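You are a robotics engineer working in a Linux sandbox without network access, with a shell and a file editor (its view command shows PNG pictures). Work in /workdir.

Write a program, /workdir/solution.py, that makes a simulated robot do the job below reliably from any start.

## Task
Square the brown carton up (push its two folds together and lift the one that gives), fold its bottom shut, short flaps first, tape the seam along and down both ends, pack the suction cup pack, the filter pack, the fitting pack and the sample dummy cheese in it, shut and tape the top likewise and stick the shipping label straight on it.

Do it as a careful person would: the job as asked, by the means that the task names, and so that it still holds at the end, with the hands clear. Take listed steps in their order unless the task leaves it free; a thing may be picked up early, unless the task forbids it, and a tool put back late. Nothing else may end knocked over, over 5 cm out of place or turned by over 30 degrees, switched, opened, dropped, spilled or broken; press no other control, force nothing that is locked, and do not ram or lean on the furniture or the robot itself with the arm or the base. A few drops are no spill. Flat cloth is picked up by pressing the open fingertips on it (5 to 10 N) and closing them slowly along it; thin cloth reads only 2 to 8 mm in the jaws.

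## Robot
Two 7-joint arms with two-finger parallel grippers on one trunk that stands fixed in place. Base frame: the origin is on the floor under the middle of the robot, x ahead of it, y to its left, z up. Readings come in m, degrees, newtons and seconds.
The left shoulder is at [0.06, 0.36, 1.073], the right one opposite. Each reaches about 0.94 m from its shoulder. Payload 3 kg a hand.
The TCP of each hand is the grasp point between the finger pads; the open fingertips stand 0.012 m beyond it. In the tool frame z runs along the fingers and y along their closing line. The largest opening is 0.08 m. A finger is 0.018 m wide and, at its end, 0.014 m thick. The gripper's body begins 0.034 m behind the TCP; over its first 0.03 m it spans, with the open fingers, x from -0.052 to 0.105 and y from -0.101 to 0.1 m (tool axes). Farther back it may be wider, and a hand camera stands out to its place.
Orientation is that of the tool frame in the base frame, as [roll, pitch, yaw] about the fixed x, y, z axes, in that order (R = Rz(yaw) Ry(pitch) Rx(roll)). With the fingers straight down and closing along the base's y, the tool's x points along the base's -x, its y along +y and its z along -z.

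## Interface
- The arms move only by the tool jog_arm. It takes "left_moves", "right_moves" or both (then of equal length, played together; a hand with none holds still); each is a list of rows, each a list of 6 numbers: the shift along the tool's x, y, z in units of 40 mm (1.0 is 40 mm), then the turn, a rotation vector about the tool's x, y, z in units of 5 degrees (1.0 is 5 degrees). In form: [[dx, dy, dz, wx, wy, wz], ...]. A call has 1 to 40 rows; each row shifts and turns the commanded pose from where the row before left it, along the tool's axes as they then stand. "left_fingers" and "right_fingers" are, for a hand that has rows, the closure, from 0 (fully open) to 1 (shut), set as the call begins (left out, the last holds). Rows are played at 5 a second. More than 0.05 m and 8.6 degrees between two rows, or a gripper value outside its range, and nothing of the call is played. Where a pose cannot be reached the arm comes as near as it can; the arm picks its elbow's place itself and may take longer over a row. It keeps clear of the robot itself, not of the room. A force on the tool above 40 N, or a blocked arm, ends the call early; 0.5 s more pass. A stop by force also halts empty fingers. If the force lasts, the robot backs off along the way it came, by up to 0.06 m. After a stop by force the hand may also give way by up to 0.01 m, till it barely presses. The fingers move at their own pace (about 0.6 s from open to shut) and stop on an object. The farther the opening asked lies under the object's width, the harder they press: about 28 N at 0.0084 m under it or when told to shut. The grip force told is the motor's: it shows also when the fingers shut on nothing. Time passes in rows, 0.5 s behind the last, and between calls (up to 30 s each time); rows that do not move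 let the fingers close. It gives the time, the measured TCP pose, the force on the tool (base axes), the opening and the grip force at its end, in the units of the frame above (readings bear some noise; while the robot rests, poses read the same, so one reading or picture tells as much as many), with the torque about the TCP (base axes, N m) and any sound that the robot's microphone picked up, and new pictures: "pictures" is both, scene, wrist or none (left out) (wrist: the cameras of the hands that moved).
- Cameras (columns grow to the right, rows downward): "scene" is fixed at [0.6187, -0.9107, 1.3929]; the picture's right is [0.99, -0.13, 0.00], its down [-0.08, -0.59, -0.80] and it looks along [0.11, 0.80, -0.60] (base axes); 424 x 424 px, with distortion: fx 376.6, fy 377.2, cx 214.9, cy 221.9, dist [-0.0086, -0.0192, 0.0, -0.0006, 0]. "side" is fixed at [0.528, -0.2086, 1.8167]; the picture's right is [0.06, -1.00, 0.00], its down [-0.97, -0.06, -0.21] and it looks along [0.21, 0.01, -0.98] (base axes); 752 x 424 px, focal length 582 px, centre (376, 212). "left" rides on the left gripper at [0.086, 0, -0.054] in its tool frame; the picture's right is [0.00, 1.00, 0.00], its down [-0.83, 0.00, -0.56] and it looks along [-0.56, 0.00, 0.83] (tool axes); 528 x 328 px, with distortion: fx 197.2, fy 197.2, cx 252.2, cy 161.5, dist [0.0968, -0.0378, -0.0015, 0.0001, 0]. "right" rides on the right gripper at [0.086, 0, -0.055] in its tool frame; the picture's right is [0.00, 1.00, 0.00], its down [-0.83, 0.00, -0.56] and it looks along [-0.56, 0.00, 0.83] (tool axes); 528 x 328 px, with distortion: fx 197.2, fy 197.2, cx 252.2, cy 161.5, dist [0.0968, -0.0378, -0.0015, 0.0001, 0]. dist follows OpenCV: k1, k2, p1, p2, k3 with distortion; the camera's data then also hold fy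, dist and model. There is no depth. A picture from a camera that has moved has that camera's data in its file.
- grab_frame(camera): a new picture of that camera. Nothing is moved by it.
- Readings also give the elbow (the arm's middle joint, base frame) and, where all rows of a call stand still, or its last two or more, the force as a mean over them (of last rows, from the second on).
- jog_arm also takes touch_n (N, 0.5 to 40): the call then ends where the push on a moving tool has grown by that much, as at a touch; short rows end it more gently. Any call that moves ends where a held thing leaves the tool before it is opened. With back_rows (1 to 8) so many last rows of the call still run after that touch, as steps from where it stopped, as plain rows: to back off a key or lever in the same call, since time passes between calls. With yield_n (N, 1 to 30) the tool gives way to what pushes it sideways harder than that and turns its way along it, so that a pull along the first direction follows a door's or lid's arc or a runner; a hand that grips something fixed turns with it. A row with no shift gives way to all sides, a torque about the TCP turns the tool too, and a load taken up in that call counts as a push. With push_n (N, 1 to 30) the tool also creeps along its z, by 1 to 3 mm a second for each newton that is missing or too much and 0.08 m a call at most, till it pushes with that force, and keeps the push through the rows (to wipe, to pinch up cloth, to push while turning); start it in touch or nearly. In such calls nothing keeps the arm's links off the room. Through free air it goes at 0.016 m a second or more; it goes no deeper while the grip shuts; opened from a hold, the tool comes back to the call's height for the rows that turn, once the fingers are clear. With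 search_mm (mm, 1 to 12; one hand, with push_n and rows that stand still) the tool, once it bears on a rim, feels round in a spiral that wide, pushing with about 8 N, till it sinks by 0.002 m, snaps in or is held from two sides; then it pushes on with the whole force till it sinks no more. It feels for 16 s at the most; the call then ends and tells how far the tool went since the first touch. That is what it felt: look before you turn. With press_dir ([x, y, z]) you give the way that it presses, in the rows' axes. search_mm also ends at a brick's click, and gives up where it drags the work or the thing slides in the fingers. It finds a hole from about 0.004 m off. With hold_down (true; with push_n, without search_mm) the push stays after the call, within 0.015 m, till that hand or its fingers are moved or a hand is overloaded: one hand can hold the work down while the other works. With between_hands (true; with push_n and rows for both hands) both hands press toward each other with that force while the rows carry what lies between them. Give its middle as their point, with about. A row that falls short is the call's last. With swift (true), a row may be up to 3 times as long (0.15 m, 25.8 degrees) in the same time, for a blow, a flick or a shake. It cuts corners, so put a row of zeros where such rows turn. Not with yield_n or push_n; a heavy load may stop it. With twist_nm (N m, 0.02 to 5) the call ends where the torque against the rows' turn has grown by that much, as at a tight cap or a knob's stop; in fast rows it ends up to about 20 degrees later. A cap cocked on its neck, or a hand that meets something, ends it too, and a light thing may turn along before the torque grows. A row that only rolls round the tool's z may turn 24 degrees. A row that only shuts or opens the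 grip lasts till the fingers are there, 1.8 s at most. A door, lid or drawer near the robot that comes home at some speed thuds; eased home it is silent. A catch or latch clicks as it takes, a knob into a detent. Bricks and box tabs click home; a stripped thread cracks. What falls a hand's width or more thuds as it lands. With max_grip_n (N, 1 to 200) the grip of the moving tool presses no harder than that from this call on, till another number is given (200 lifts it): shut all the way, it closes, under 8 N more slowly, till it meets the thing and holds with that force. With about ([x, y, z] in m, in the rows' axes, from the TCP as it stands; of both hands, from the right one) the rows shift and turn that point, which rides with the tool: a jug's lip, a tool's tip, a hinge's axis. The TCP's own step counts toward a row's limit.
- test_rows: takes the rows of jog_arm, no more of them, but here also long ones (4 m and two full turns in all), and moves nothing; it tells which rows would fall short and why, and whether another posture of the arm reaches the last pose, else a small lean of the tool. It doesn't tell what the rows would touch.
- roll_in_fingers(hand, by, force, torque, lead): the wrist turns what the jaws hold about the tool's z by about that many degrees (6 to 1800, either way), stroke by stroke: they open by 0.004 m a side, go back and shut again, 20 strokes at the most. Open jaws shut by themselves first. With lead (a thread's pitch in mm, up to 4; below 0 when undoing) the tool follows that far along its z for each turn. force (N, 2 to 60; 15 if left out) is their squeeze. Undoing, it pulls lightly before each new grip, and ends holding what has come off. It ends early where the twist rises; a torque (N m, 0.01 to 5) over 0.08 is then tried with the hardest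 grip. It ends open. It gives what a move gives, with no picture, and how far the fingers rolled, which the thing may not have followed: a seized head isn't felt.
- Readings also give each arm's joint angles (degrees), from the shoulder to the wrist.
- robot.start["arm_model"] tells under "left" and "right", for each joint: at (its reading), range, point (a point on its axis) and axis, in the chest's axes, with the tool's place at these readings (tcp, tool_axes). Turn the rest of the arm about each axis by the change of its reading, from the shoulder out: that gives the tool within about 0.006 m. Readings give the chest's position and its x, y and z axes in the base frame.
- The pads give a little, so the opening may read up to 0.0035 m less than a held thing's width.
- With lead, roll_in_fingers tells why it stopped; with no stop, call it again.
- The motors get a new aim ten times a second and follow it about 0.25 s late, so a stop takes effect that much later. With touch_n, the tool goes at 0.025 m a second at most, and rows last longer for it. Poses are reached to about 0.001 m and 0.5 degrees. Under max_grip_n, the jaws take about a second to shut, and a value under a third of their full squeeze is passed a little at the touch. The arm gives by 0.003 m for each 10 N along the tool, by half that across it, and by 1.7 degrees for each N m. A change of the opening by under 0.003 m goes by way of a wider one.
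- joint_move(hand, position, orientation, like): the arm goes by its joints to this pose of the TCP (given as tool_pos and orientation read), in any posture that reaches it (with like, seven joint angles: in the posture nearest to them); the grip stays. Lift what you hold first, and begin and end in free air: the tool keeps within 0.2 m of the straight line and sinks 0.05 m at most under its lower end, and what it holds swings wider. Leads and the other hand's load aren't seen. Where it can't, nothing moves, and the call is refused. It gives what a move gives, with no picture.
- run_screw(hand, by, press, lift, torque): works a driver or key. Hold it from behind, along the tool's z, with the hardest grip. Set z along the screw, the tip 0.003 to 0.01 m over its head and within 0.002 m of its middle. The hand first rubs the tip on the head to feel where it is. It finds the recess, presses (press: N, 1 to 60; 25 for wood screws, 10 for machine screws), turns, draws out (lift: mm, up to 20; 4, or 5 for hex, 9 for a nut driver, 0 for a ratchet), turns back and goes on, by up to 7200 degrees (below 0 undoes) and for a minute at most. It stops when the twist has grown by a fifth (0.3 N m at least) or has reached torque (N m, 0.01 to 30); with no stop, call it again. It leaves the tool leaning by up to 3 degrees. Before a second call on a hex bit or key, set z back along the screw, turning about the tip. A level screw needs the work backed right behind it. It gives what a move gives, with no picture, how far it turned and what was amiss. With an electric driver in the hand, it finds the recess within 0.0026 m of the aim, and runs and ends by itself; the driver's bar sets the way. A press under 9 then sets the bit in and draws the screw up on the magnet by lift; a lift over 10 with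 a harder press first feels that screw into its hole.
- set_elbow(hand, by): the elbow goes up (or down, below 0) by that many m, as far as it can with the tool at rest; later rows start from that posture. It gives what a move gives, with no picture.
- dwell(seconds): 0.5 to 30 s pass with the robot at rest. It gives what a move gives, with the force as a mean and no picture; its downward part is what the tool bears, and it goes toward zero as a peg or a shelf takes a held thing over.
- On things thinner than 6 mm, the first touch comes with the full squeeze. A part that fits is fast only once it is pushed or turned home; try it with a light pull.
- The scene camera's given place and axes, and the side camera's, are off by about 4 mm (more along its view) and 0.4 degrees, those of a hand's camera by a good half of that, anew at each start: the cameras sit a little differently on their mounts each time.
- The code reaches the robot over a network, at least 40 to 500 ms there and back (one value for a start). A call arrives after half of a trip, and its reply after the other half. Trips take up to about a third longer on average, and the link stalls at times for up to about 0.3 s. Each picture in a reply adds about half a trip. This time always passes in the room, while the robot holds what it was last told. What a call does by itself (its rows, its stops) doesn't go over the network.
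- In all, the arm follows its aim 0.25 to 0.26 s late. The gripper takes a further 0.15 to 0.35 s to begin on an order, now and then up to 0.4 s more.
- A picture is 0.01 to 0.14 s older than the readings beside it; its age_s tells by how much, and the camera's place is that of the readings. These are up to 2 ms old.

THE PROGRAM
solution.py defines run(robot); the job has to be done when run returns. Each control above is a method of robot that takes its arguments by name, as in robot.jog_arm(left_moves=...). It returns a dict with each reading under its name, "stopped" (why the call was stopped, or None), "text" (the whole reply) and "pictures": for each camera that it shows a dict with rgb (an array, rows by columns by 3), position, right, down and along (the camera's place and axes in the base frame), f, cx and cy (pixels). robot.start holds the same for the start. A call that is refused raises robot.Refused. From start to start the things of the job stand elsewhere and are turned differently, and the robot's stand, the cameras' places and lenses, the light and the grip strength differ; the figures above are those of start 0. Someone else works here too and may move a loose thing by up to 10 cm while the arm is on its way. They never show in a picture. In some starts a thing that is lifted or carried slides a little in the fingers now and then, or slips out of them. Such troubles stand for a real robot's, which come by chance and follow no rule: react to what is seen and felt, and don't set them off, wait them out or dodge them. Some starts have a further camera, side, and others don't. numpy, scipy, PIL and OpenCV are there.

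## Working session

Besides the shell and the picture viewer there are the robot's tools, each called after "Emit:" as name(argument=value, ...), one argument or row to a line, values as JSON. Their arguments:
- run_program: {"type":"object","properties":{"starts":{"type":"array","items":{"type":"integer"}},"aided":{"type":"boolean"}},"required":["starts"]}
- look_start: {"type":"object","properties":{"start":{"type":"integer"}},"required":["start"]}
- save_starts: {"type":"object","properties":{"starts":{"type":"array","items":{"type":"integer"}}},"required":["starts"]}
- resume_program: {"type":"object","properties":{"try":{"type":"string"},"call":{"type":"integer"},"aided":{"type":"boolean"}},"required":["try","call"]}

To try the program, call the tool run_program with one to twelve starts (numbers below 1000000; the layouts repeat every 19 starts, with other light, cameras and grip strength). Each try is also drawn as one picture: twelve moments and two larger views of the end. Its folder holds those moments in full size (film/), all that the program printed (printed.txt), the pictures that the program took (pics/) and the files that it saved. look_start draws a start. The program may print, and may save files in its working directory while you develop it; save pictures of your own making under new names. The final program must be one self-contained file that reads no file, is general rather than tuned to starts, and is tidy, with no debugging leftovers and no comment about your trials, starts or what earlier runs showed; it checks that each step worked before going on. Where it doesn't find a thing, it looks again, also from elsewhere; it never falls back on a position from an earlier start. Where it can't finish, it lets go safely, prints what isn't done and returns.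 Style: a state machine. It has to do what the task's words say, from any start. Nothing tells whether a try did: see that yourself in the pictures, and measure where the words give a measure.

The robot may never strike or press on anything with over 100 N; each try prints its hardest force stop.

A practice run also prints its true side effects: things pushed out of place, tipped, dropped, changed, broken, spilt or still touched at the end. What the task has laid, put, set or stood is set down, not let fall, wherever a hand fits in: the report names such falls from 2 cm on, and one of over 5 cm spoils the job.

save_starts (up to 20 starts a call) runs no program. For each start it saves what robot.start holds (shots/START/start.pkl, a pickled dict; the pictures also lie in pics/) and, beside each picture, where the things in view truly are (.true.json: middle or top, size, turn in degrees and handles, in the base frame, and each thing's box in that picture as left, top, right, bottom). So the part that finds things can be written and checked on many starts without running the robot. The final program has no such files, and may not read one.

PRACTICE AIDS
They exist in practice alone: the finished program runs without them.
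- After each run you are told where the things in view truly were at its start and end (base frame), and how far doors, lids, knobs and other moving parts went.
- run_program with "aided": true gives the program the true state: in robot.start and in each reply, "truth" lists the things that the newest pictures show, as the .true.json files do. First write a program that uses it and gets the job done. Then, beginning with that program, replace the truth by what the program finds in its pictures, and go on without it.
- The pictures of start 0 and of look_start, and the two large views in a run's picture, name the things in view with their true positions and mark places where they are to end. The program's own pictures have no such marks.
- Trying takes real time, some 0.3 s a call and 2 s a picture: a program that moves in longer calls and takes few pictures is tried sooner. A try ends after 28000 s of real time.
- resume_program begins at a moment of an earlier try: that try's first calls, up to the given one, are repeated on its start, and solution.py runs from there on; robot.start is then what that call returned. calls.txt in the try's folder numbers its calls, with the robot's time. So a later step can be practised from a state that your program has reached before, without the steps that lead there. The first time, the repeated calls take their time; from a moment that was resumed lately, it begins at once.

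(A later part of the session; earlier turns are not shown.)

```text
truly, at the start (base frame, m): brown carton middle [0.738, -0.223, 0.742], turned -118.0 degrees; suction cup pack middle [0.696, 0.247, 0.758], turned -66.0 degrees; brown carton inside top [0.7, -0.203, 0.818], turned -118.0 degrees; filter pack middle [0.811, -0.056, 0.76], turned -48.0 degrees; fitting pack middle [0.693, -0.03, 0.754], turned 65.0 degrees; sample dummy cheese middle [0.776, 0.063, 0.758], turned -62.0 degrees; shipping label middle [0.869, 0.128, 0.815], turned -101.0 degrees; brown carton back bottom flap middle [0.592, -0.315, 0.751], turned to 0.0 degrees (shut 90.0, open 0.0); brown carton back wall middle [0.668, -0.355, 0.751], turned to 178.0 degrees (shut 90.0, open 0.0); brown carton right bottom flap middle [0.581, -0.344, 0.744], turned to -0.0 degrees (shut 90.0, open 0.0); brown carton front bottom flap middle [0.661, -0.182, 0.742], turned to 0.0 degrees (shut 90.0, open 0.0); brown carton left bottom flap middle [0.679, -0.158, 0.748], turned to 0.0 degrees (shut 90.0, open 0.0); brown carton left wall middle [0.752, -0.196, 0.748], turned to 2.0 degrees (shut 90.0, open 0.0); brown carton back top flap middle [0.745, -0.395, 0.751], turned to 0.0 degrees (shut 90.0, open 0.0); brown carton front top flap middle [0.814, -0.263, 0.742], turned to 0.0 degrees (shut 90.0, open 0.0); brown carton left top flap middle [0.825, -0.234, 0.748], turned to 0.0 degrees (shut 90.0, open 0.0)
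truly, at the end (base frame, m): brown carton middle [0.694, -0.289, 0.79], turned 179.0 degrees; suction cup pack middle [0.743, -0.212, 0.765], turned 179.0 degrees; brown carton inside top [0.696, -0.213, 0.748], turned 179.0 degrees; filter pack middle [0.653, -0.21, 0.767], turned -1.0 degrees; fitting pack middle [0.651, -0.21, 0.801], turned -1.0 degrees; sample dummy cheese middle [0.731, -0.212, 0.801], turned -101.0 degrees; shipping label middle [0.685, -0.24, 0.84], turned -92.0 degrees; blue tape gun middle [0.743, -0.678, 0.769], turned 23.0 degrees; label feeder middle [0.894, 0.123, 0.777], turned -101.0 degrees; brown carton front top flap middle [0.695, -0.251, 0.838], turned to 90.1 degrees (shut 90.0, open 0.0); brown carton back top flap middle [0.69, -0.174, 0.838], turned to 90.0 degrees (shut 90.0, open 0.0); brown carton back wall middle [0.691, -0.136, 0.79], turned to 92.5 degrees (shut 90.0, open 0.0)
truly, parts that move: brown carton back bottom flap turns from 90 (shut) to 0 (open) degrees: 0 at the start, -112.6 to 90.3 on the way, 90 at the end; brown carton back wall turns from 90 (shut) to 0 (open) degrees: 178 at the start, 45.3 to 178 on the way, 92.5 at the end; brown carton right bottom flap turns from 90 (shut) to 0 (open) degrees: -0 at the start, -2 to 113.2 on the way, 89.7 at the end; brown carton front bottom flap turns from 90 (shut) to 0 (open) degrees: 0 at the start, -106.8 to 90.3 on the way, 90 at the end; brown carton left bottom flap turns from 90 (shut) to 0 (open) degrees: 0 at the start, -5.1 to 108.3 on the way, 89.7 at the end; brown carton left wall turns from 90 (shut) to 0 (open) degrees: 2 at the start, 2 to 134.7 on the way, 87.5 at the end; brown carton back top flap turns from 90 (shut) to 0 (open) degrees: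 0 at the start, -108.6 to 90.3 on the way, 90 at the end; brown carton front top flap turns from 90 (shut) to 0 (open) degrees: 0 at the start, -106.5 to 90.3 on the way, 90.1 at the end
pack: the right hand's jaws read 0.000 m instead of 0.050 m
The job is done.

start 131: the program ran to its end; ended at 1001 s after 387 calls; force stops 1, the hardest at 40 N; side effects: none; picture: runs/065_start131/film.png
truly, at the start (base frame, m): brown carton middle [0.681, -0.142, 0.742], turned -52.0 degrees; suction cup pack middle [0.679, 0.108, 0.758], turned -149.0 degrees; brown carton inside top [0.648, -0.168, 0.818], turned -52.0 degrees; filter pack middle [0.581, 0.072, 0.76], turned -57.0 degrees; fitting pack middle [0.727, 0.279, 0.754], turned 126.0 degrees; sample dummy cheese middle [0.794, 0.072, 0.758], turned -120.0 degrees; shipping label middle [0.921, 0.101, 0.815], turned -82.0 degrees; brown carton left bottom flap middle [0.598, -0.169, 0.748], turned to 0.0 degrees (shut 90.0, open 0.0); brown carton front bottom flap middle [0.613, -0.195, 0.742], turned to 0.0 degrees (shut 90.0, open 0.0); brown carton back bottom flap middle [0.705, -0.313, 0.751], turned to 0.0 degrees (shut 90.0, open 0.0); brown carton left wall middle [0.663, -0.118, 0.748], turned to 2.0 degrees (shut 90.0, open 0.0); brown carton back wall middle [0.773, -0.261, 0.751], turned to 178.0 degrees (shut 90.0, open 0.0); brown carton left top flap middle [0.728, -0.068, 0.748], turned to 0.0 degrees (shut 90.0, open 0.0); brown carton front top flap middle [0.75, -0.089, 0.742], turned to 0.0 degrees (shut 90.0, open 0.0); brown carton back top flap middle [0.841, -0.208, 0.751], turned to 0.0 degrees (shut 90.0, open 0.0); label feeder middle [0.947, 0.105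, 0.777], turned -82.0 degrees
truly, at the end (base frame, m): brown carton middle [0.694, -0.285, 0.79], turned 179.0 degrees; suction cup pack middle [0.744, -0.21, 0.765], turned 178.0 degrees; brown carton inside top [0.695, -0.209, 0.748], turned 179.0 degrees; filter pack middle [0.662, -0.207, 0.767], turned 0.0 degrees; fitting pack middle [0.65, -0.207, 0.801], turned 179.0 degrees; sample dummy cheese middle [0.73, -0.206, 0.801], turned -68.0 degrees; shipping label middle [0.684, -0.241, 0.84], turned -92.0 degrees; blue tape gun middle [0.803, -0.516, 0.769], turned 30.0 degrees; small round dummy cheese middle [0.718, -0.882, 0.771], turned -69.0 degrees; label feeder middle [0.946, 0.104, 0.777], turned -82.0 degrees; brown carton front top flap middle [0.694, -0.247, 0.838], turned to 90.1 degrees (shut 90.0, open 0.0); brown carton back top flap middle [0.692, -0.17, 0.838], turned to 90.0 degrees (shut 90.0, open 0.0); brown carton back wall middle [0.692, -0.132, 0.79], turned to 91.7 degrees (shut 90.0, open 0.0); small round dummy cheese middle [0.801, -0.882, 0.771], turned 153.0 degrees
truly, parts that move: brown carton left bottom flap turns from 90 (shut) to 0 (open) degrees: 0 at the start, -5.2 to 109.8 on the way, 89.7 at the end; brown carton front bottom flap turns from 90 (shut) to 0 (open) degrees: 0 at the start, -109.9 to 90.3 on the way, 90 at the end; brown carton back bottom flap turns from 90 (shut) to 0 (open) degrees: 0 at the start, -106.8 to 90.3 on the way, 90 at the end; brown carton left wall turns from 90 (shut) to 0 (open) degrees: 2 at the start, 2 to 131.8 on the way, 88.3 at the end; brown carton back wall turns from 90 (shut) to 0 (open) degrees: 178 at the start, 48.2 to 178 on the way, 91.7 at the end; brown carton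 left top flap turns from 90 (shut) to 0 (open) degrees: 0 at the start, 0 to 96.4 on the way, 89.8 at the end; brown carton front top flap turns from 90 (shut) to 0 (open) degrees: 0 at the start, -108.6 to 90.3 on the way, 90.1 at the end; brown carton back top flap turns from 90 (shut) to 0 (open) degrees: 0 at the start, -107.2 to 90.3 on the way, 90 at the end
take_label: stopped in row 1 (left hand): the force on the tool passed its limit at 40 N (the readings are from after the stop); the commanded pose is now the measured one
The job is done.

start 132: the program ran to its end; ended at 927 s after 359 calls; force stops 0; side effects: none; picture: runs/065_start132/film.png
truly, at the start (base frame, m): suction cup pack middle [0.605, 0.125, 0.758], turned -86.0 degrees; brown carton inside top [0.673, -0.205, 0.818], turned -90.0 degrees; filter pack middle [0.592, -0.041, 0.76], turned 154.0 degrees; fitting pack middle [0.694, 0.083, 0.754], turned -85.0 degrees; sample dummy cheese middle [0.772, -0.041, 0.758], turned 162.0 degrees; shipping label middle [0.87, 0.065, 0.815], turned -90.0 degrees; brown carton back bottom flap middle [0.629, -0.355, 0.751], turned to 0.0 degrees (shut 90.0, open 0.0); brown carton right bottom flap middle [0.633, -0.385, 0.744], turned to -0.0 degrees (shut 90.0, open 0.0); brown carton front bottom flap middle [0.629, -0.205, 0.742], turned to 0.0 degrees (shut 90.0, open 0.0); brown carton left bottom flap middle [0.633, -0.175, 0.748], turned to 0.0 degrees (shut 90.0, open 0.0); brown carton back wall middle [0.715, -0.355, 0.751], turned to 178.0 degrees (shut 90.0, open 0.0); brown carton right wall middle [0.715, -0.385, 0.744], turned to 2.0 degrees (shut 90.0, open 0.0); brown carton left wall middle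 [0.715, -0.175, 0.748], turned to 2.0 degrees (shut 90.0, open 0.0); brown carton back top flap middle [0.801, -0.355, 0.751], turned to 0.0 degrees (shut 90.0, open 0.0); brown carton right top flap middle [0.797, -0.385, 0.744], turned to -0.0 degrees (shut 90.0, open 0.0); brown carton front top flap middle [0.801, -0.205, 0.742], turned to 0.0 degrees (shut 90.0, open 0.0)
truly, at the end (base frame, m): brown carton middle [0.696, -0.284, 0.79], turned -180.0 degrees; suction cup pack middle [0.74, -0.205, 0.765], turned -180.0 degrees; brown carton inside top [0.696, -0.207, 0.748], turned -180.0 degrees; filter pack middle [0.656, -0.206, 0.767], turned 0.0 degrees; fitting pack middle [0.651, -0.207, 0.801], turned 0.0 degrees; sample dummy cheese middle [0.732, -0.205, 0.801], turned 127.0 degrees; shipping label middle [0.687, -0.238, 0.84], turned -89.0 degrees; blue tape gun middle [0.749, -0.635, 0.769], turned 10.0 degrees; label feeder middle [0.896, 0.065, 0.777], turned -90.0 degrees; brown carton back top flap middle [0.69, -0.168, 0.838], turned to 90.0 degrees (shut 90.0, open 0.0); brown carton back wall middle [0.69, -0.13, 0.79], turned to 92.1 degrees (shut 90.0, open 0.0); brown carton front top flap middle [0.696, -0.246, 0.838], turned to 90.1 degrees (shut 90.0, open 0.0)
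truly, parts that move: brown carton back bottom flap turns from 90 (shut) to 0 (open) degrees: 0 at the start, -108.2 to 90.3 on the way, 90 at the end; brown carton right bottom flap turns from 90 (shut) to 0 (open) degrees: -0 at the start, -1.5 to 109.2 on the way, 89.7 at the end; brown carton front bottom flap turns from 90 (shut) to 0 (open) degrees: 0 at the start, -109 to 90.3 on the way, 90 at the end; brown carton left bottom flap turns from 90 (shut) to 0 (open) degrees: 0 at the start, -5.4 to 106.9 on the way, 89.7 at the end; brown carton back wall turns from 90 (shut) to 0 (open) degrees: 178 at the start, 45.8 to 178 on the way, 92.1 at the end; brown carton right wall turns from 90 (shut) to 0 (open) degrees: 2 at the start, 2 to 134.2 on the way, 87.9 at the end; brown carton left wall turns from 90 (shut) to 0 (open) degrees: 2 at the start, 2 to 134.2 on the way, 87.9 at the end; brown carton back top flap turns from 90 (shut) to 0 (open) degrees: 0 at the start, -109.5 to 90.3 on the way, 90 at the end
return_gun: stopped in row 40 (right hand): the held thing left the tool; the commanded pose is now the measured one
The job is done.

start 133: the program ran to its end; ended at 945 s after 385 calls; force stops 0; side effects: none; picture: runs/065_start133/film.png
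truly, at the start (base frame, m): brown carton middle [0.668, -0.21, 0.742], turned -76.0 degrees; suction cup pack middle [0.607, 0.106, 0.758], turned -22.0 degrees; brown carton inside top [0.627, -0.22, 0.818], turned -76.0 degrees; filter pack middle [0.691, 0.005, 0.76], turned 52.0 degrees; fitting pack middle [0.772, 0.056, 0.754], turned 77.0 degrees; sample dummy cheese middle [0.779, 0.196, 0.758], turned -177.0 degrees; shipping label middle [0.872, 0.017, 0.815], turned -88.0 degrees; brown carton back bottom flap middle [0.62, -0.376, 0.751], turned to 0.0 degrees (shut 90.0, open 0.0); brown carton front bottom flap middle [0.584, -0.231, 0.742], turned to 0.0 degrees (shut 90.0, open 0.0); brown carton left bottom flap middle [0.58, -0.201, 0.748], turned to 0.0 degrees (shut 90.0, open 0.0); brown carton back wall middle [0.704, -0.355, 0.751], turned to 178.0 degrees (shut 90.0, open 0.0); brown carton left wall middle [0.66, -0.181, 0.748], turned to 2.0 degrees (shut 90.0, open 0.0); brown carton back top flap middle [0.788, -0.334, 0.751], turned to 0.0 degrees (shut 90.0, open 0.0); brown carton left top flap middle [0.74, -0.16, 0.748], turned to 0.0 degrees (shut 90.0, open 0.0); brown carton front top flap middle [0.751, -0.189, 0.742], turned to 0.0 degrees (shut 90.0, open 0.0); blue tape gun middle [0.722, -0.538, 0.769], turned 1.0 degrees
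truly, at the end (base frame, m): brown carton middle [0.696, -0.286, 0.79], turned -180.0 degrees; suction cup pack middle [0.74, -0.21, 0.765], turned 180.0 degrees; brown carton inside top [0.696, -0.209, 0.748], turned -180.0 degrees; filter pack middle [0.658, -0.208, 0.767], turned 179.0 degrees; fitting pack middle [0.65, -0.212, 0.801], turned -179.0 degrees; sample dummy cheese middle [0.729, -0.209, 0.801], turned 147.0 degrees; shipping label middle [0.687, -0.237, 0.84], turned -90.0 degrees; blue tape gun middle [0.719, -0.541, 0.769], turned 1.0 degrees; label feeder middle [0.899, 0.017, 0.777], turned -88.0 degrees; brown carton back top flap middle [0.689, -0.17, 0.838], turned to 90.0 degrees (shut 90.0, open 0.0); brown carton back wall middle [0.689, -0.132, 0.79], turned to 92.5 degrees (shut 90.0, open 0.0); brown carton front top flap middle [0.696, -0.247, 0.838], turned to 90.1 degrees (shut 90.0, open 0.0)
truly, parts that move: brown carton back bottom flap turns from 90 (shut) to 0 (open) degrees: 0 at the start, -109.9 to 90.3 on the way, 90 at the end; brown carton front bottom flap turns from 90 (shut) to 0 (open) degrees: 0 at the start, -111.3 to 90.3 on the way, 90 at the end; brown carton left bottom flap turns from 90 (shut) to 0 (open) degrees: 0 at the start, -6.5 to 109.9 on the way, 89.7 at the end; brown carton back wall turns from 90 (shut) to 0 (open) degrees: 178 at the start, 45.7 to 178 on the way, 92.5 at the end; brown carton left wall turns from 90 (shut) to 0 (open) degrees: 2 at the start, 2 to 134.3 on the way, 87.5 at the end; brown carton back top flap turns from 90 (shut) to 0 (open) degrees: 0 at the start, -111.8 to 90.3 on the way, 90 at the end; brown carton left top flap turns from 90 (shut) to 0 (open) degrees: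 0 at the start, 0 to 99.9 on the way, 89.8 at the end; brown carton front top flap turns from 90 (shut) to 0 (open) degrees: 0 at the start, -107.6 to 90.3 on the way, 90.1 at the end
The job is done.

start 134: the program ran to its end; ended at 990 s after 409 calls; force stops 0; side effects: none; picture: runs/065_start134/film.png
truly, at the start (base frame, m): brown carton middle [0.696, -0.245, 0.742], turned -85.0 degrees; suction cup pack middle [0.585, -0.003, 0.758], turned -155.0 degrees; brown carton inside top [0.654, -0.249, 0.818], turned -85.0 degrees; filter pack middle [0.667, 0.215, 0.76], turned -136.0 degrees; fitting pack middle [0.721, 0.115, 0.754], turned -179.0 degrees; sample dummy cheese middle [0.691, -0.071, 0.758], turned -44.0 degrees; shipping label middle [0.898, 0.049, 0.815], turned -59.0 degrees; brown carton left bottom flap middle [0.611, -0.223, 0.748], turned to 0.0 degrees (shut 90.0, open 0.0); brown carton front bottom flap middle [0.61, -0.253, 0.742], turned to 0.0 degrees (shut 90.0, open 0.0); brown carton back bottom flap middle [0.625, -0.402, 0.751], turned to 0.0 degrees (shut 90.0, open 0.0); brown carton left wall middle [0.693, -0.215, 0.748], turned to 2.0 degrees (shut 90.0, open 0.0); brown carton right bottom flap middle [0.631, -0.432, 0.744], turned to -0.0 degrees (shut 90.0, open 0.0); brown carton back wall middle [0.711, -0.394, 0.751], turned to 178.0 degrees (shut 90.0, open 0.0); brown carton right wall middle [0.713, -0.424, 0.744], turned to 2.0 degrees (shut 90.0, open 0.0); brown carton left top flap middle [0.776, -0.207, 0.748], turned to 0.0 degrees (shut 90.0, open 0.0); brown carton front top flap middle [0.782, -0.237, 0.742], turned to 0.0 degrees (shut 90.0, open 0.0)
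truly, at the end (base frame, m): brown carton middle [0.697, -0.284, 0.79], turned -178.0 degrees; suction cup pack middle [0.743, -0.204, 0.765], turned -179.0 degrees; brown carton inside top [0.695, -0.208, 0.748], turned -178.0 degrees; filter pack middle [0.655, -0.208, 0.767], turned 2.0 degrees; fitting pack middle [0.652, -0.209, 0.801], turned 2.0 degrees; sample dummy cheese middle [0.731, -0.206, 0.801], turned 12.0 degrees; shipping label middle [0.684, -0.239, 0.84], turned -88.0 degrees; blue tape gun middle [0.826, -0.66, 0.769], turned -13.0 degrees; label feeder middle [0.92, 0.062, 0.777], turned -59.0 degrees; brown carton back top flap middle [0.69, -0.169, 0.838], turned to 90.0 degrees (shut 90.0, open 0.0); brown carton back wall middle [0.689, -0.131, 0.79], turned to 91.8 degrees (shut 90.0, open 0.0); brown carton front top flap middle [0.696, -0.246, 0.838], turned to 90.1 degrees (shut 90.0, open 0.0)
truly, parts that move: brown carton left bottom flap turns from 90 (shut) to 0 (open) degrees: 0 at the start, -4.9 to 108.2 on the way, 89.7 at the end; brown carton front bottom flap turns from 90 (shut) to 0 (open) degrees: 0 at the start, -109.8 to 90.3 on the way, 90 at the end; brown carton back bottom flap turns from 90 (shut) to 0 (open) degrees: 0 at the start, -109.2 to 90.3 on the way, 90 at the end; brown carton left wall turns from 90 (shut) to 0 (open) degrees: 2 at the start, 2 to 135 on the way, 88.2 at the end; brown carton right bottom flap turns from 90 (shut) to 0 (open) degrees: -0 at the start, -1.7 to 108.9 on the way, 89.7 at the end; brown carton back wall turns from 90 (shut) to 0 (open) degrees: 178 at the start, 45 to 178 on the way, 91.8 at the end; brown carton right wall turns from 90 (shut) to 0 (open) degrees: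 2 at the start, 2 to 135 on the way, 88.2 at the end; brown carton left top flap turns from 90 (shut) to 0 (open) degrees: 0 at the start, 0 to 95.1 on the way, 89.8 at the end
take_gun: stopped in row 8 (right hand): the held thing left the tool; the commanded pose is now the measured one
The job is done.

start 135: the program ran to its end; ended at 939 s after 390 calls; force stops 0; side effects: none; picture: runs/065_start135/film.png
truly, at the start (base frame, m): brown carton middle [0.665, -0.135, 0.742], turned -91.0 degrees; suction cup pack middle [0.629, 0.198, 0.758], turned 148.0 degrees; brown carton inside top [0.623, -0.134, 0.818], turned -91.0 degrees; filter pack middle [0.646, 0.057, 0.76], turned 95.0 degrees; fitting pack middle [0.74, 0.186, 0.754], turned 160.0 degrees; sample dummy cheese middle [0.776, 0.021, 0.758], turned -95.0 degrees; shipping label middle [0.87, 0.115, 0.815], turned -90.0 degrees; brown carton back bottom flap middle [0.576, -0.283, 0.751], turned to 0.0 degrees (shut 90.0, open 0.0); brown carton right bottom flap middle [0.58, -0.313, 0.744], turned to -0.0 degrees (shut 90.0, open 0.0); brown carton back wall middle [0.663, -0.285, 0.751], turned to 178.0 degrees (shut 90.0, open 0.0); brown carton right wall middle [0.662, -0.315, 0.744], turned to 2.0 degrees (shut 90.0, open 0.0); brown carton back top flap middle [0.749, -0.286, 0.751], turned to 0.0 degrees (shut 90.0, open 0.0); brown carton right top flap middle [0.744, -0.316, 0.744], turned to -0.0 degrees (shut 90.0, open 0.0); brown carton front bottom flap middle [0.579, -0.133, 0.742], turned to 0.0 degrees (shut 90.0, open 0.0); brown carton left bottom flap middle [0.584, -0.103, 0.748], turned to 0.0 degrees (shut 90.0, open 0.0); brown carton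 left wall middle [0.666, -0.105, 0.748], turned to 2.0 degrees (shut 90.0, open 0.0)
truly, at the end (base frame, m): brown carton middle [0.699, -0.288, 0.79], turned -180.0 degrees; suction cup pack middle [0.745, -0.208, 0.765], turned -1.0 degrees; brown carton inside top [0.699, -0.211, 0.748], turned -180.0 degrees; filter pack middle [0.669, -0.21, 0.767], turned 180.0 degrees; fitting pack middle [0.655, -0.209, 0.801], turned 180.0 degrees; sample dummy cheese middle [0.737, -0.21, 0.801], turned -132.0 degrees; shipping label middle [0.69, -0.241, 0.84], turned -90.0 degrees; blue tape gun middle [0.745, -0.584, 0.769], turned 10.0 degrees; label feeder middle [0.896, 0.115, 0.777], turned -90.0 degrees; brown carton back top flap middle [0.693, -0.173, 0.838], turned to 90.1 degrees (shut 90.0, open 0.0); brown carton back wall middle [0.693, -0.134, 0.79], turned to 92.5 degrees (shut 90.0, open 0.0); brown carton front top flap middle [0.699, -0.25, 0.838], turned to 90.1 degrees (shut 90.0, open 0.0)
truly, parts that move: brown carton back bottom flap turns from 90 (shut) to 0 (open) degrees: 0 at the start, -108.9 to 90.3 on the way, 90 at the end; brown carton right bottom flap turns from 90 (shut) to 0 (open) degrees: -0 at the start, -1 to 108.1 on the way, 89.7 at the end; brown carton back wall turns from 90 (shut) to 0 (open) degrees: 178 at the start, 45.8 to 178 on the way, 92.5 at the end; brown carton right wall turns from 90 (shut) to 0 (open) degrees: 2 at the start, 2 to 134.2 on the way, 87.5 at the end; brown carton back top flap turns from 90 (shut) to 0 (open) degrees: 0 at the start, -108.5 to 90.3 on the way, 90.1 at the end; brown carton right top flap turns from 90 (shut) to 0 (open) degrees: -0 at the start, -0 to 95.4 on the way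, 89.8 at the end; brown carton front bottom flap turns from 90 (shut) to 0 (open) degrees: 0 at the start, -108.6 to 90.3 on the way, 90 at the end; brown carton left bottom flap turns from 90 (shut) to 0 (open) degrees: 0 at the start, -5.2 to 108.7 on the way, 89.7 at the end
pack: stopped in row 4 (left hand): the held thing left the tool; the commanded pose is now the measured one
The job is done.

start 136: the program ran to its end; ended at 1022 s after 412 calls; force stops 0; side effects: none; picture: runs/065_start136/film.png
truly, at the start (base frame, m): brown carton middle [0.727, -0.324, 0.742], turned -89.0 degrees; suction cup pack middle [0.686, 0.18, 0.758], turned -13.0 degrees; brown carton inside top [0.685, -0.324, 0.818], turned -89.0 degrees; filter pack middle [0.685, -0.067, 0.76], turned 39.0 degrees; fitting pack middle [0.615, 0.025, 0.754], turned 11.0 degrees; sample dummy cheese middle [0.865, -0.163, 0.758], turned 12.0 degrees; shipping label middle [0.866, 0.069, 0.815], turned -90.0 degrees; brown carton left bottom flap middle [0.644, -0.295, 0.748], turned to 0.0 degrees (shut 90.0, open 0.0); brown carton front bottom flap middle [0.64, -0.325, 0.742], turned to 0.0 degrees (shut 90.0, open 0.0); brown carton back bottom flap middle [0.642, -0.475, 0.751], turned to 0.0 degrees (shut 90.0, open 0.0); brown carton left wall middle [0.726, -0.294, 0.748], turned to 2.0 degrees (shut 90.0, open 0.0); brown carton back wall middle [0.728, -0.474, 0.751], turned to 178.0 degrees (shut 90.0, open 0.0); brown carton left top flap middle [0.809, -0.293, 0.748], turned to 0.0 degrees (shut 90.0, open 0.0)
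truly, at the end (base frame, m): brown carton middle [0.698, -0.29, 0.79], turned 180.0 degrees; suction cup pack middle [0.742, -0.212, 0.765], turned -180.0 degrees; brown carton inside top [0.698, -0.213, 0.748], turned 180.0 degrees; filter pack middle [0.663, -0.212, 0.767], turned -178.0 degrees; fitting pack middle [0.656, -0.212, 0.801], turned -180.0 degrees; sample dummy cheese middle [0.735, -0.213, 0.801], turned -10.0 degrees; shipping label middle [0.689, -0.241, 0.84], turned -89.0 degrees; blue tape gun middle [0.757, -0.668, 0.769], turned 23.0 degrees; label feeder middle [0.892, 0.069, 0.777], turned -90.0 degrees; brown carton front top flap middle [0.698, -0.252, 0.838], turned to 90.1 degrees (shut 90.0, open 0.0); brown carton back top flap middle [0.692, -0.175, 0.838], turned to 90.0 degrees (shut 90.0, open 0.0); brown carton back wall middle [0.692, -0.136, 0.79], turned to 92.5 degrees (shut 90.0, open 0.0)
truly, parts that move: brown carton left bottom flap turns from 90 (shut) to 0 (open) degrees: 0 at the start, -5.6 to 106.9 on the way, 89.7 at the end; brown carton front bottom flap turns from 90 (shut) to 0 (open) degrees: 0 at the start, -107.2 to 90.3 on the way, 90 at the end; brown carton back bottom flap turns from 90 (shut) to 0 (open) degrees: 0 at the start, -109.5 to 90.3 on the way, 90 at the end; brown carton left wall turns from 90 (shut) to 0 (open) degrees: 2 at the start, 2 to 135 on the way, 87.5 at the end; brown carton back wall turns from 90 (shut) to 0 (open) degrees: 178 at the start, 45 to 178 on the way, 92.5 at the end; brown carton left top flap turns from 90 (shut) to 0 (open) degrees: 0 at the start, 0 to 96.2 on the way, 89.8 at the end; brown carton back top flap turns from 90 (shut) to 0 (open) degrees: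 0 at the start, -108 to 90.3 on the way, 90 at the end; brown carton front top flap turns from 90 (shut) to 0 (open) degrees: 0 at the start, -109.3 to 90.3 on the way, 90.1 at the end
pack: the left hand's jaws read 0.000 m instead of 0.046 m
The job is done.

start 137: the program ran to its end; ended at 1060 s after 391 calls; force stops 0; side effects: none; picture: runs/065_start137/film.png
truly, at the start (base frame, m): brown carton middle [0.765, -0.155, 0.742], turned -90.0 degrees; suction cup pack middle [0.804, 0.127, 0.758], turned -67.0 degrees; brown carton inside top [0.723, -0.155, 0.818], turned -90.0 degrees; filter pack middle [0.618, 0.145, 0.76], turned 139.0 degrees; fitting pack middle [0.732, 0.249, 0.754], turned -126.0 degrees; sample dummy cheese middle [0.737, 0.01, 0.758], turned -75.0 degrees; shipping label middle [0.92, 0.115, 0.815], turned -90.0 degrees; brown carton back bottom flap middle [0.679, -0.305, 0.751], turned to 0.0 degrees (shut 90.0, open 0.0); brown carton front bottom flap middle [0.679, -0.155, 0.742], turned to 0.0 degrees (shut 90.0, open 0.0); brown carton left bottom flap middle [0.683, -0.125, 0.748], turned to 0.0 degrees (shut 90.0, open 0.0); brown carton right bottom flap middle [0.683, -0.335, 0.744], turned to -0.0 degrees (shut 90.0, open 0.0); brown carton back wall middle [0.765, -0.305, 0.751], turned to 178.0 degrees (shut 90.0, open 0.0); brown carton left wall middle [0.765, -0.125, 0.748], turned to 2.0 degrees (shut 90.0, open 0.0); brown carton right wall middle [0.765, -0.335, 0.744], turned to 2.0 degrees (shut 90.0, open 0.0); brown carton back top flap middle [0.851, -0.305, 0.751], turned to 0.0 degrees (shut 90.0, open 0.0); brown carton front top flap middle [0.851, -0.155, 0.742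], turned to 0.0 degrees (shut 90.0, open 0.0)
truly, at the end (base frame, m): brown carton middle [0.699, -0.287, 0.79], turned 179.0 degrees; suction cup pack middle [0.745, -0.211, 0.765], turned 178.0 degrees; brown carton inside top [0.7, -0.21, 0.748], turned 179.0 degrees; filter pack middle [0.661, -0.208, 0.767], turned 178.0 degrees; fitting pack middle [0.659, -0.207, 0.801], turned -2.0 degrees; sample dummy cheese middle [0.735, -0.21, 0.801], turned -22.0 degrees; shipping label middle [0.691, -0.239, 0.84], turned -92.0 degrees; blue tape gun middle [0.788, -0.588, 0.769], turned 10.0 degrees; label feeder middle [0.946, 0.115, 0.777], turned -90.0 degrees; brown carton front top flap middle [0.699, -0.248, 0.838], turned to 90.1 degrees (shut 90.0, open 0.0); brown carton back top flap middle [0.694, -0.171, 0.838], turned to 90.0 degrees (shut 90.0, open 0.0); brown carton back wall middle [0.695, -0.133, 0.79], turned to 92.5 degrees (shut 90.0, open 0.0)
truly, parts that move: brown carton back bottom flap turns from 90 (shut) to 0 (open) degrees: 0 at the start, -109 to 90.3 on the way, 90 at the end; brown carton front bottom flap turns from 90 (shut) to 0 (open) degrees: 0 at the start, -108.2 to 90.3 on the way, 90 at the end; brown carton left bottom flap turns from 90 (shut) to 0 (open) degrees: 0 at the start, -6 to 107.2 on the way, 89.7 at the end; brown carton right bottom flap turns from 90 (shut) to 0 (open) degrees: -0 at the start, -1.2 to 111 on the way, 89.7 at the end; brown carton back wall turns from 90 (shut) to 0 (open) degrees: 178 at the start, 46.3 to 178 on the way, 92.5 at the end; brown carton left wall turns from 90 (shut) to 0 (open) degrees: 2 at the start, 2 to 133.7 on the way, 87.5 at the end; brown carton right wall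 turns from 90 (shut) to 0 (open) degrees: 2 at the start, 2 to 133.7 on the way, 87.5 at the end; brown carton back top flap turns from 90 (shut) to 0 (open) degrees: 0 at the start, -107.7 to 90.3 on the way, 90 at the end
The job is done.

start 138: the program ran to its end; ended at 1105 s after 420 calls; force stops 0; side effects: none; picture: runs/065_start138/film.png
truly, at the start (base frame, m): brown carton middle [0.792, -0.293, 0.742], turned -117.0 degrees; suction cup pack middle [0.705, -0.095, 0.758], turned 110.0 degrees; brown carton inside top [0.754, -0.274, 0.818], turned -117.0 degrees; filter pack middle [0.836, -0.098, 0.76], turned -46.0 degrees; fitting pack middle [0.708, 0.104, 0.754], turned 67.0 degrees; sample dummy cheese middle [0.659, 0.009, 0.758], turned -37.0 degrees; shipping label middle [0.825, 0.05, 0.815], turned -64.0 degrees; label feeder middle [0.849, 0.061, 0.777], turned -64.0 degrees; brown carton back bottom flap middle [0.648, -0.389, 0.751], turned to 0.0 degrees (shut 90.0, open 0.0); brown carton right bottom flap middle [0.638, -0.417, 0.744], turned to -0.0 degrees (shut 90.0, open 0.0); brown carton back wall middle [0.725, -0.427, 0.751], turned to 178.0 degrees (shut 90.0, open 0.0); brown carton right wall middle [0.711, -0.454, 0.744], turned to 2.0 degrees (shut 90.0, open 0.0); brown carton front bottom flap middle [0.715, -0.255, 0.742], turned to 0.0 degrees (shut 90.0, open 0.0); brown carton left bottom flap middle [0.732, -0.229, 0.748], turned to 0.0 degrees (shut 90.0, open 0.0)
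truly, at the end (base frame, m): brown carton middle [0.692, -0.286, 0.79], turned 179.0 degrees; suction cup pack middle [0.738, -0.211, 0.765], turned -2.0 degrees; brown carton inside top [0.694, -0.209, 0.748], turned 179.0 degrees; filter pack middle [0.657, -0.21, 0.767], turned 179.0 degrees; fitting pack middle [0.65, -0.209, 0.801], turned 179.0 degrees; sample dummy cheese middle [0.73, -0.213, 0.801], turned 15.0 degrees; shipping label middle [0.682, -0.236, 0.84], turned -91.0 degrees; label feeder middle [0.849, 0.061, 0.777], turned -64.0 degrees; blue tape gun middle [0.837, -0.696, 0.769], turned -1.0 degrees; brown carton back top flap middle [0.691, -0.171, 0.838], turned to 90.1 degrees (shut 90.0, open 0.0); brown carton front top flap middle [0.693, -0.248, 0.838], turned to 90.1 degrees (shut 90.0, open 0.0); brown carton back wall middle [0.692, -0.132, 0.79], turned to 91.6 degrees (shut 90.0, open 0.0)
truly, parts that move: brown carton back bottom flap turns from 90 (shut) to 0 (open) degrees: 0 at the start, -108.4 to 90.3 on the way, 90 at the end; brown carton right bottom flap turns from 90 (shut) to 0 (open) degrees: -0 at the start, -1.9 to 109.2 on the way, 89.7 at the end; brown carton back wall turns from 90 (shut) to 0 (open) degrees: 178 at the start, 45.5 to 178 on the way, 91.6 at the end; brown carton right wall turns from 90 (shut) to 0 (open) degrees: 2 at the start, 2 to 134.5 on the way, 88.4 at the end; brown carton front bottom flap turns from 90 (shut) to 0 (open) degrees: 0 at the start, -109.7 to 90.3 on the way, 90 at the end; brown carton left bottom flap turns from 90 (shut) to 0 (open) degrees: 0 at the start, -6.4 to 109.4 on the way, 89.7 at the end; brown carton right top flap turns from 90 (shut) to 0 (open) degrees: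 -0 at the start, -0.1 to 95.3 on the way, 89.8 at the end; brown carton back top flap turns from 90 (shut) to 0 (open) degrees: 0 at the start, -108.7 to 90.3 on the way, 90.1 at the end
The job is done.
```

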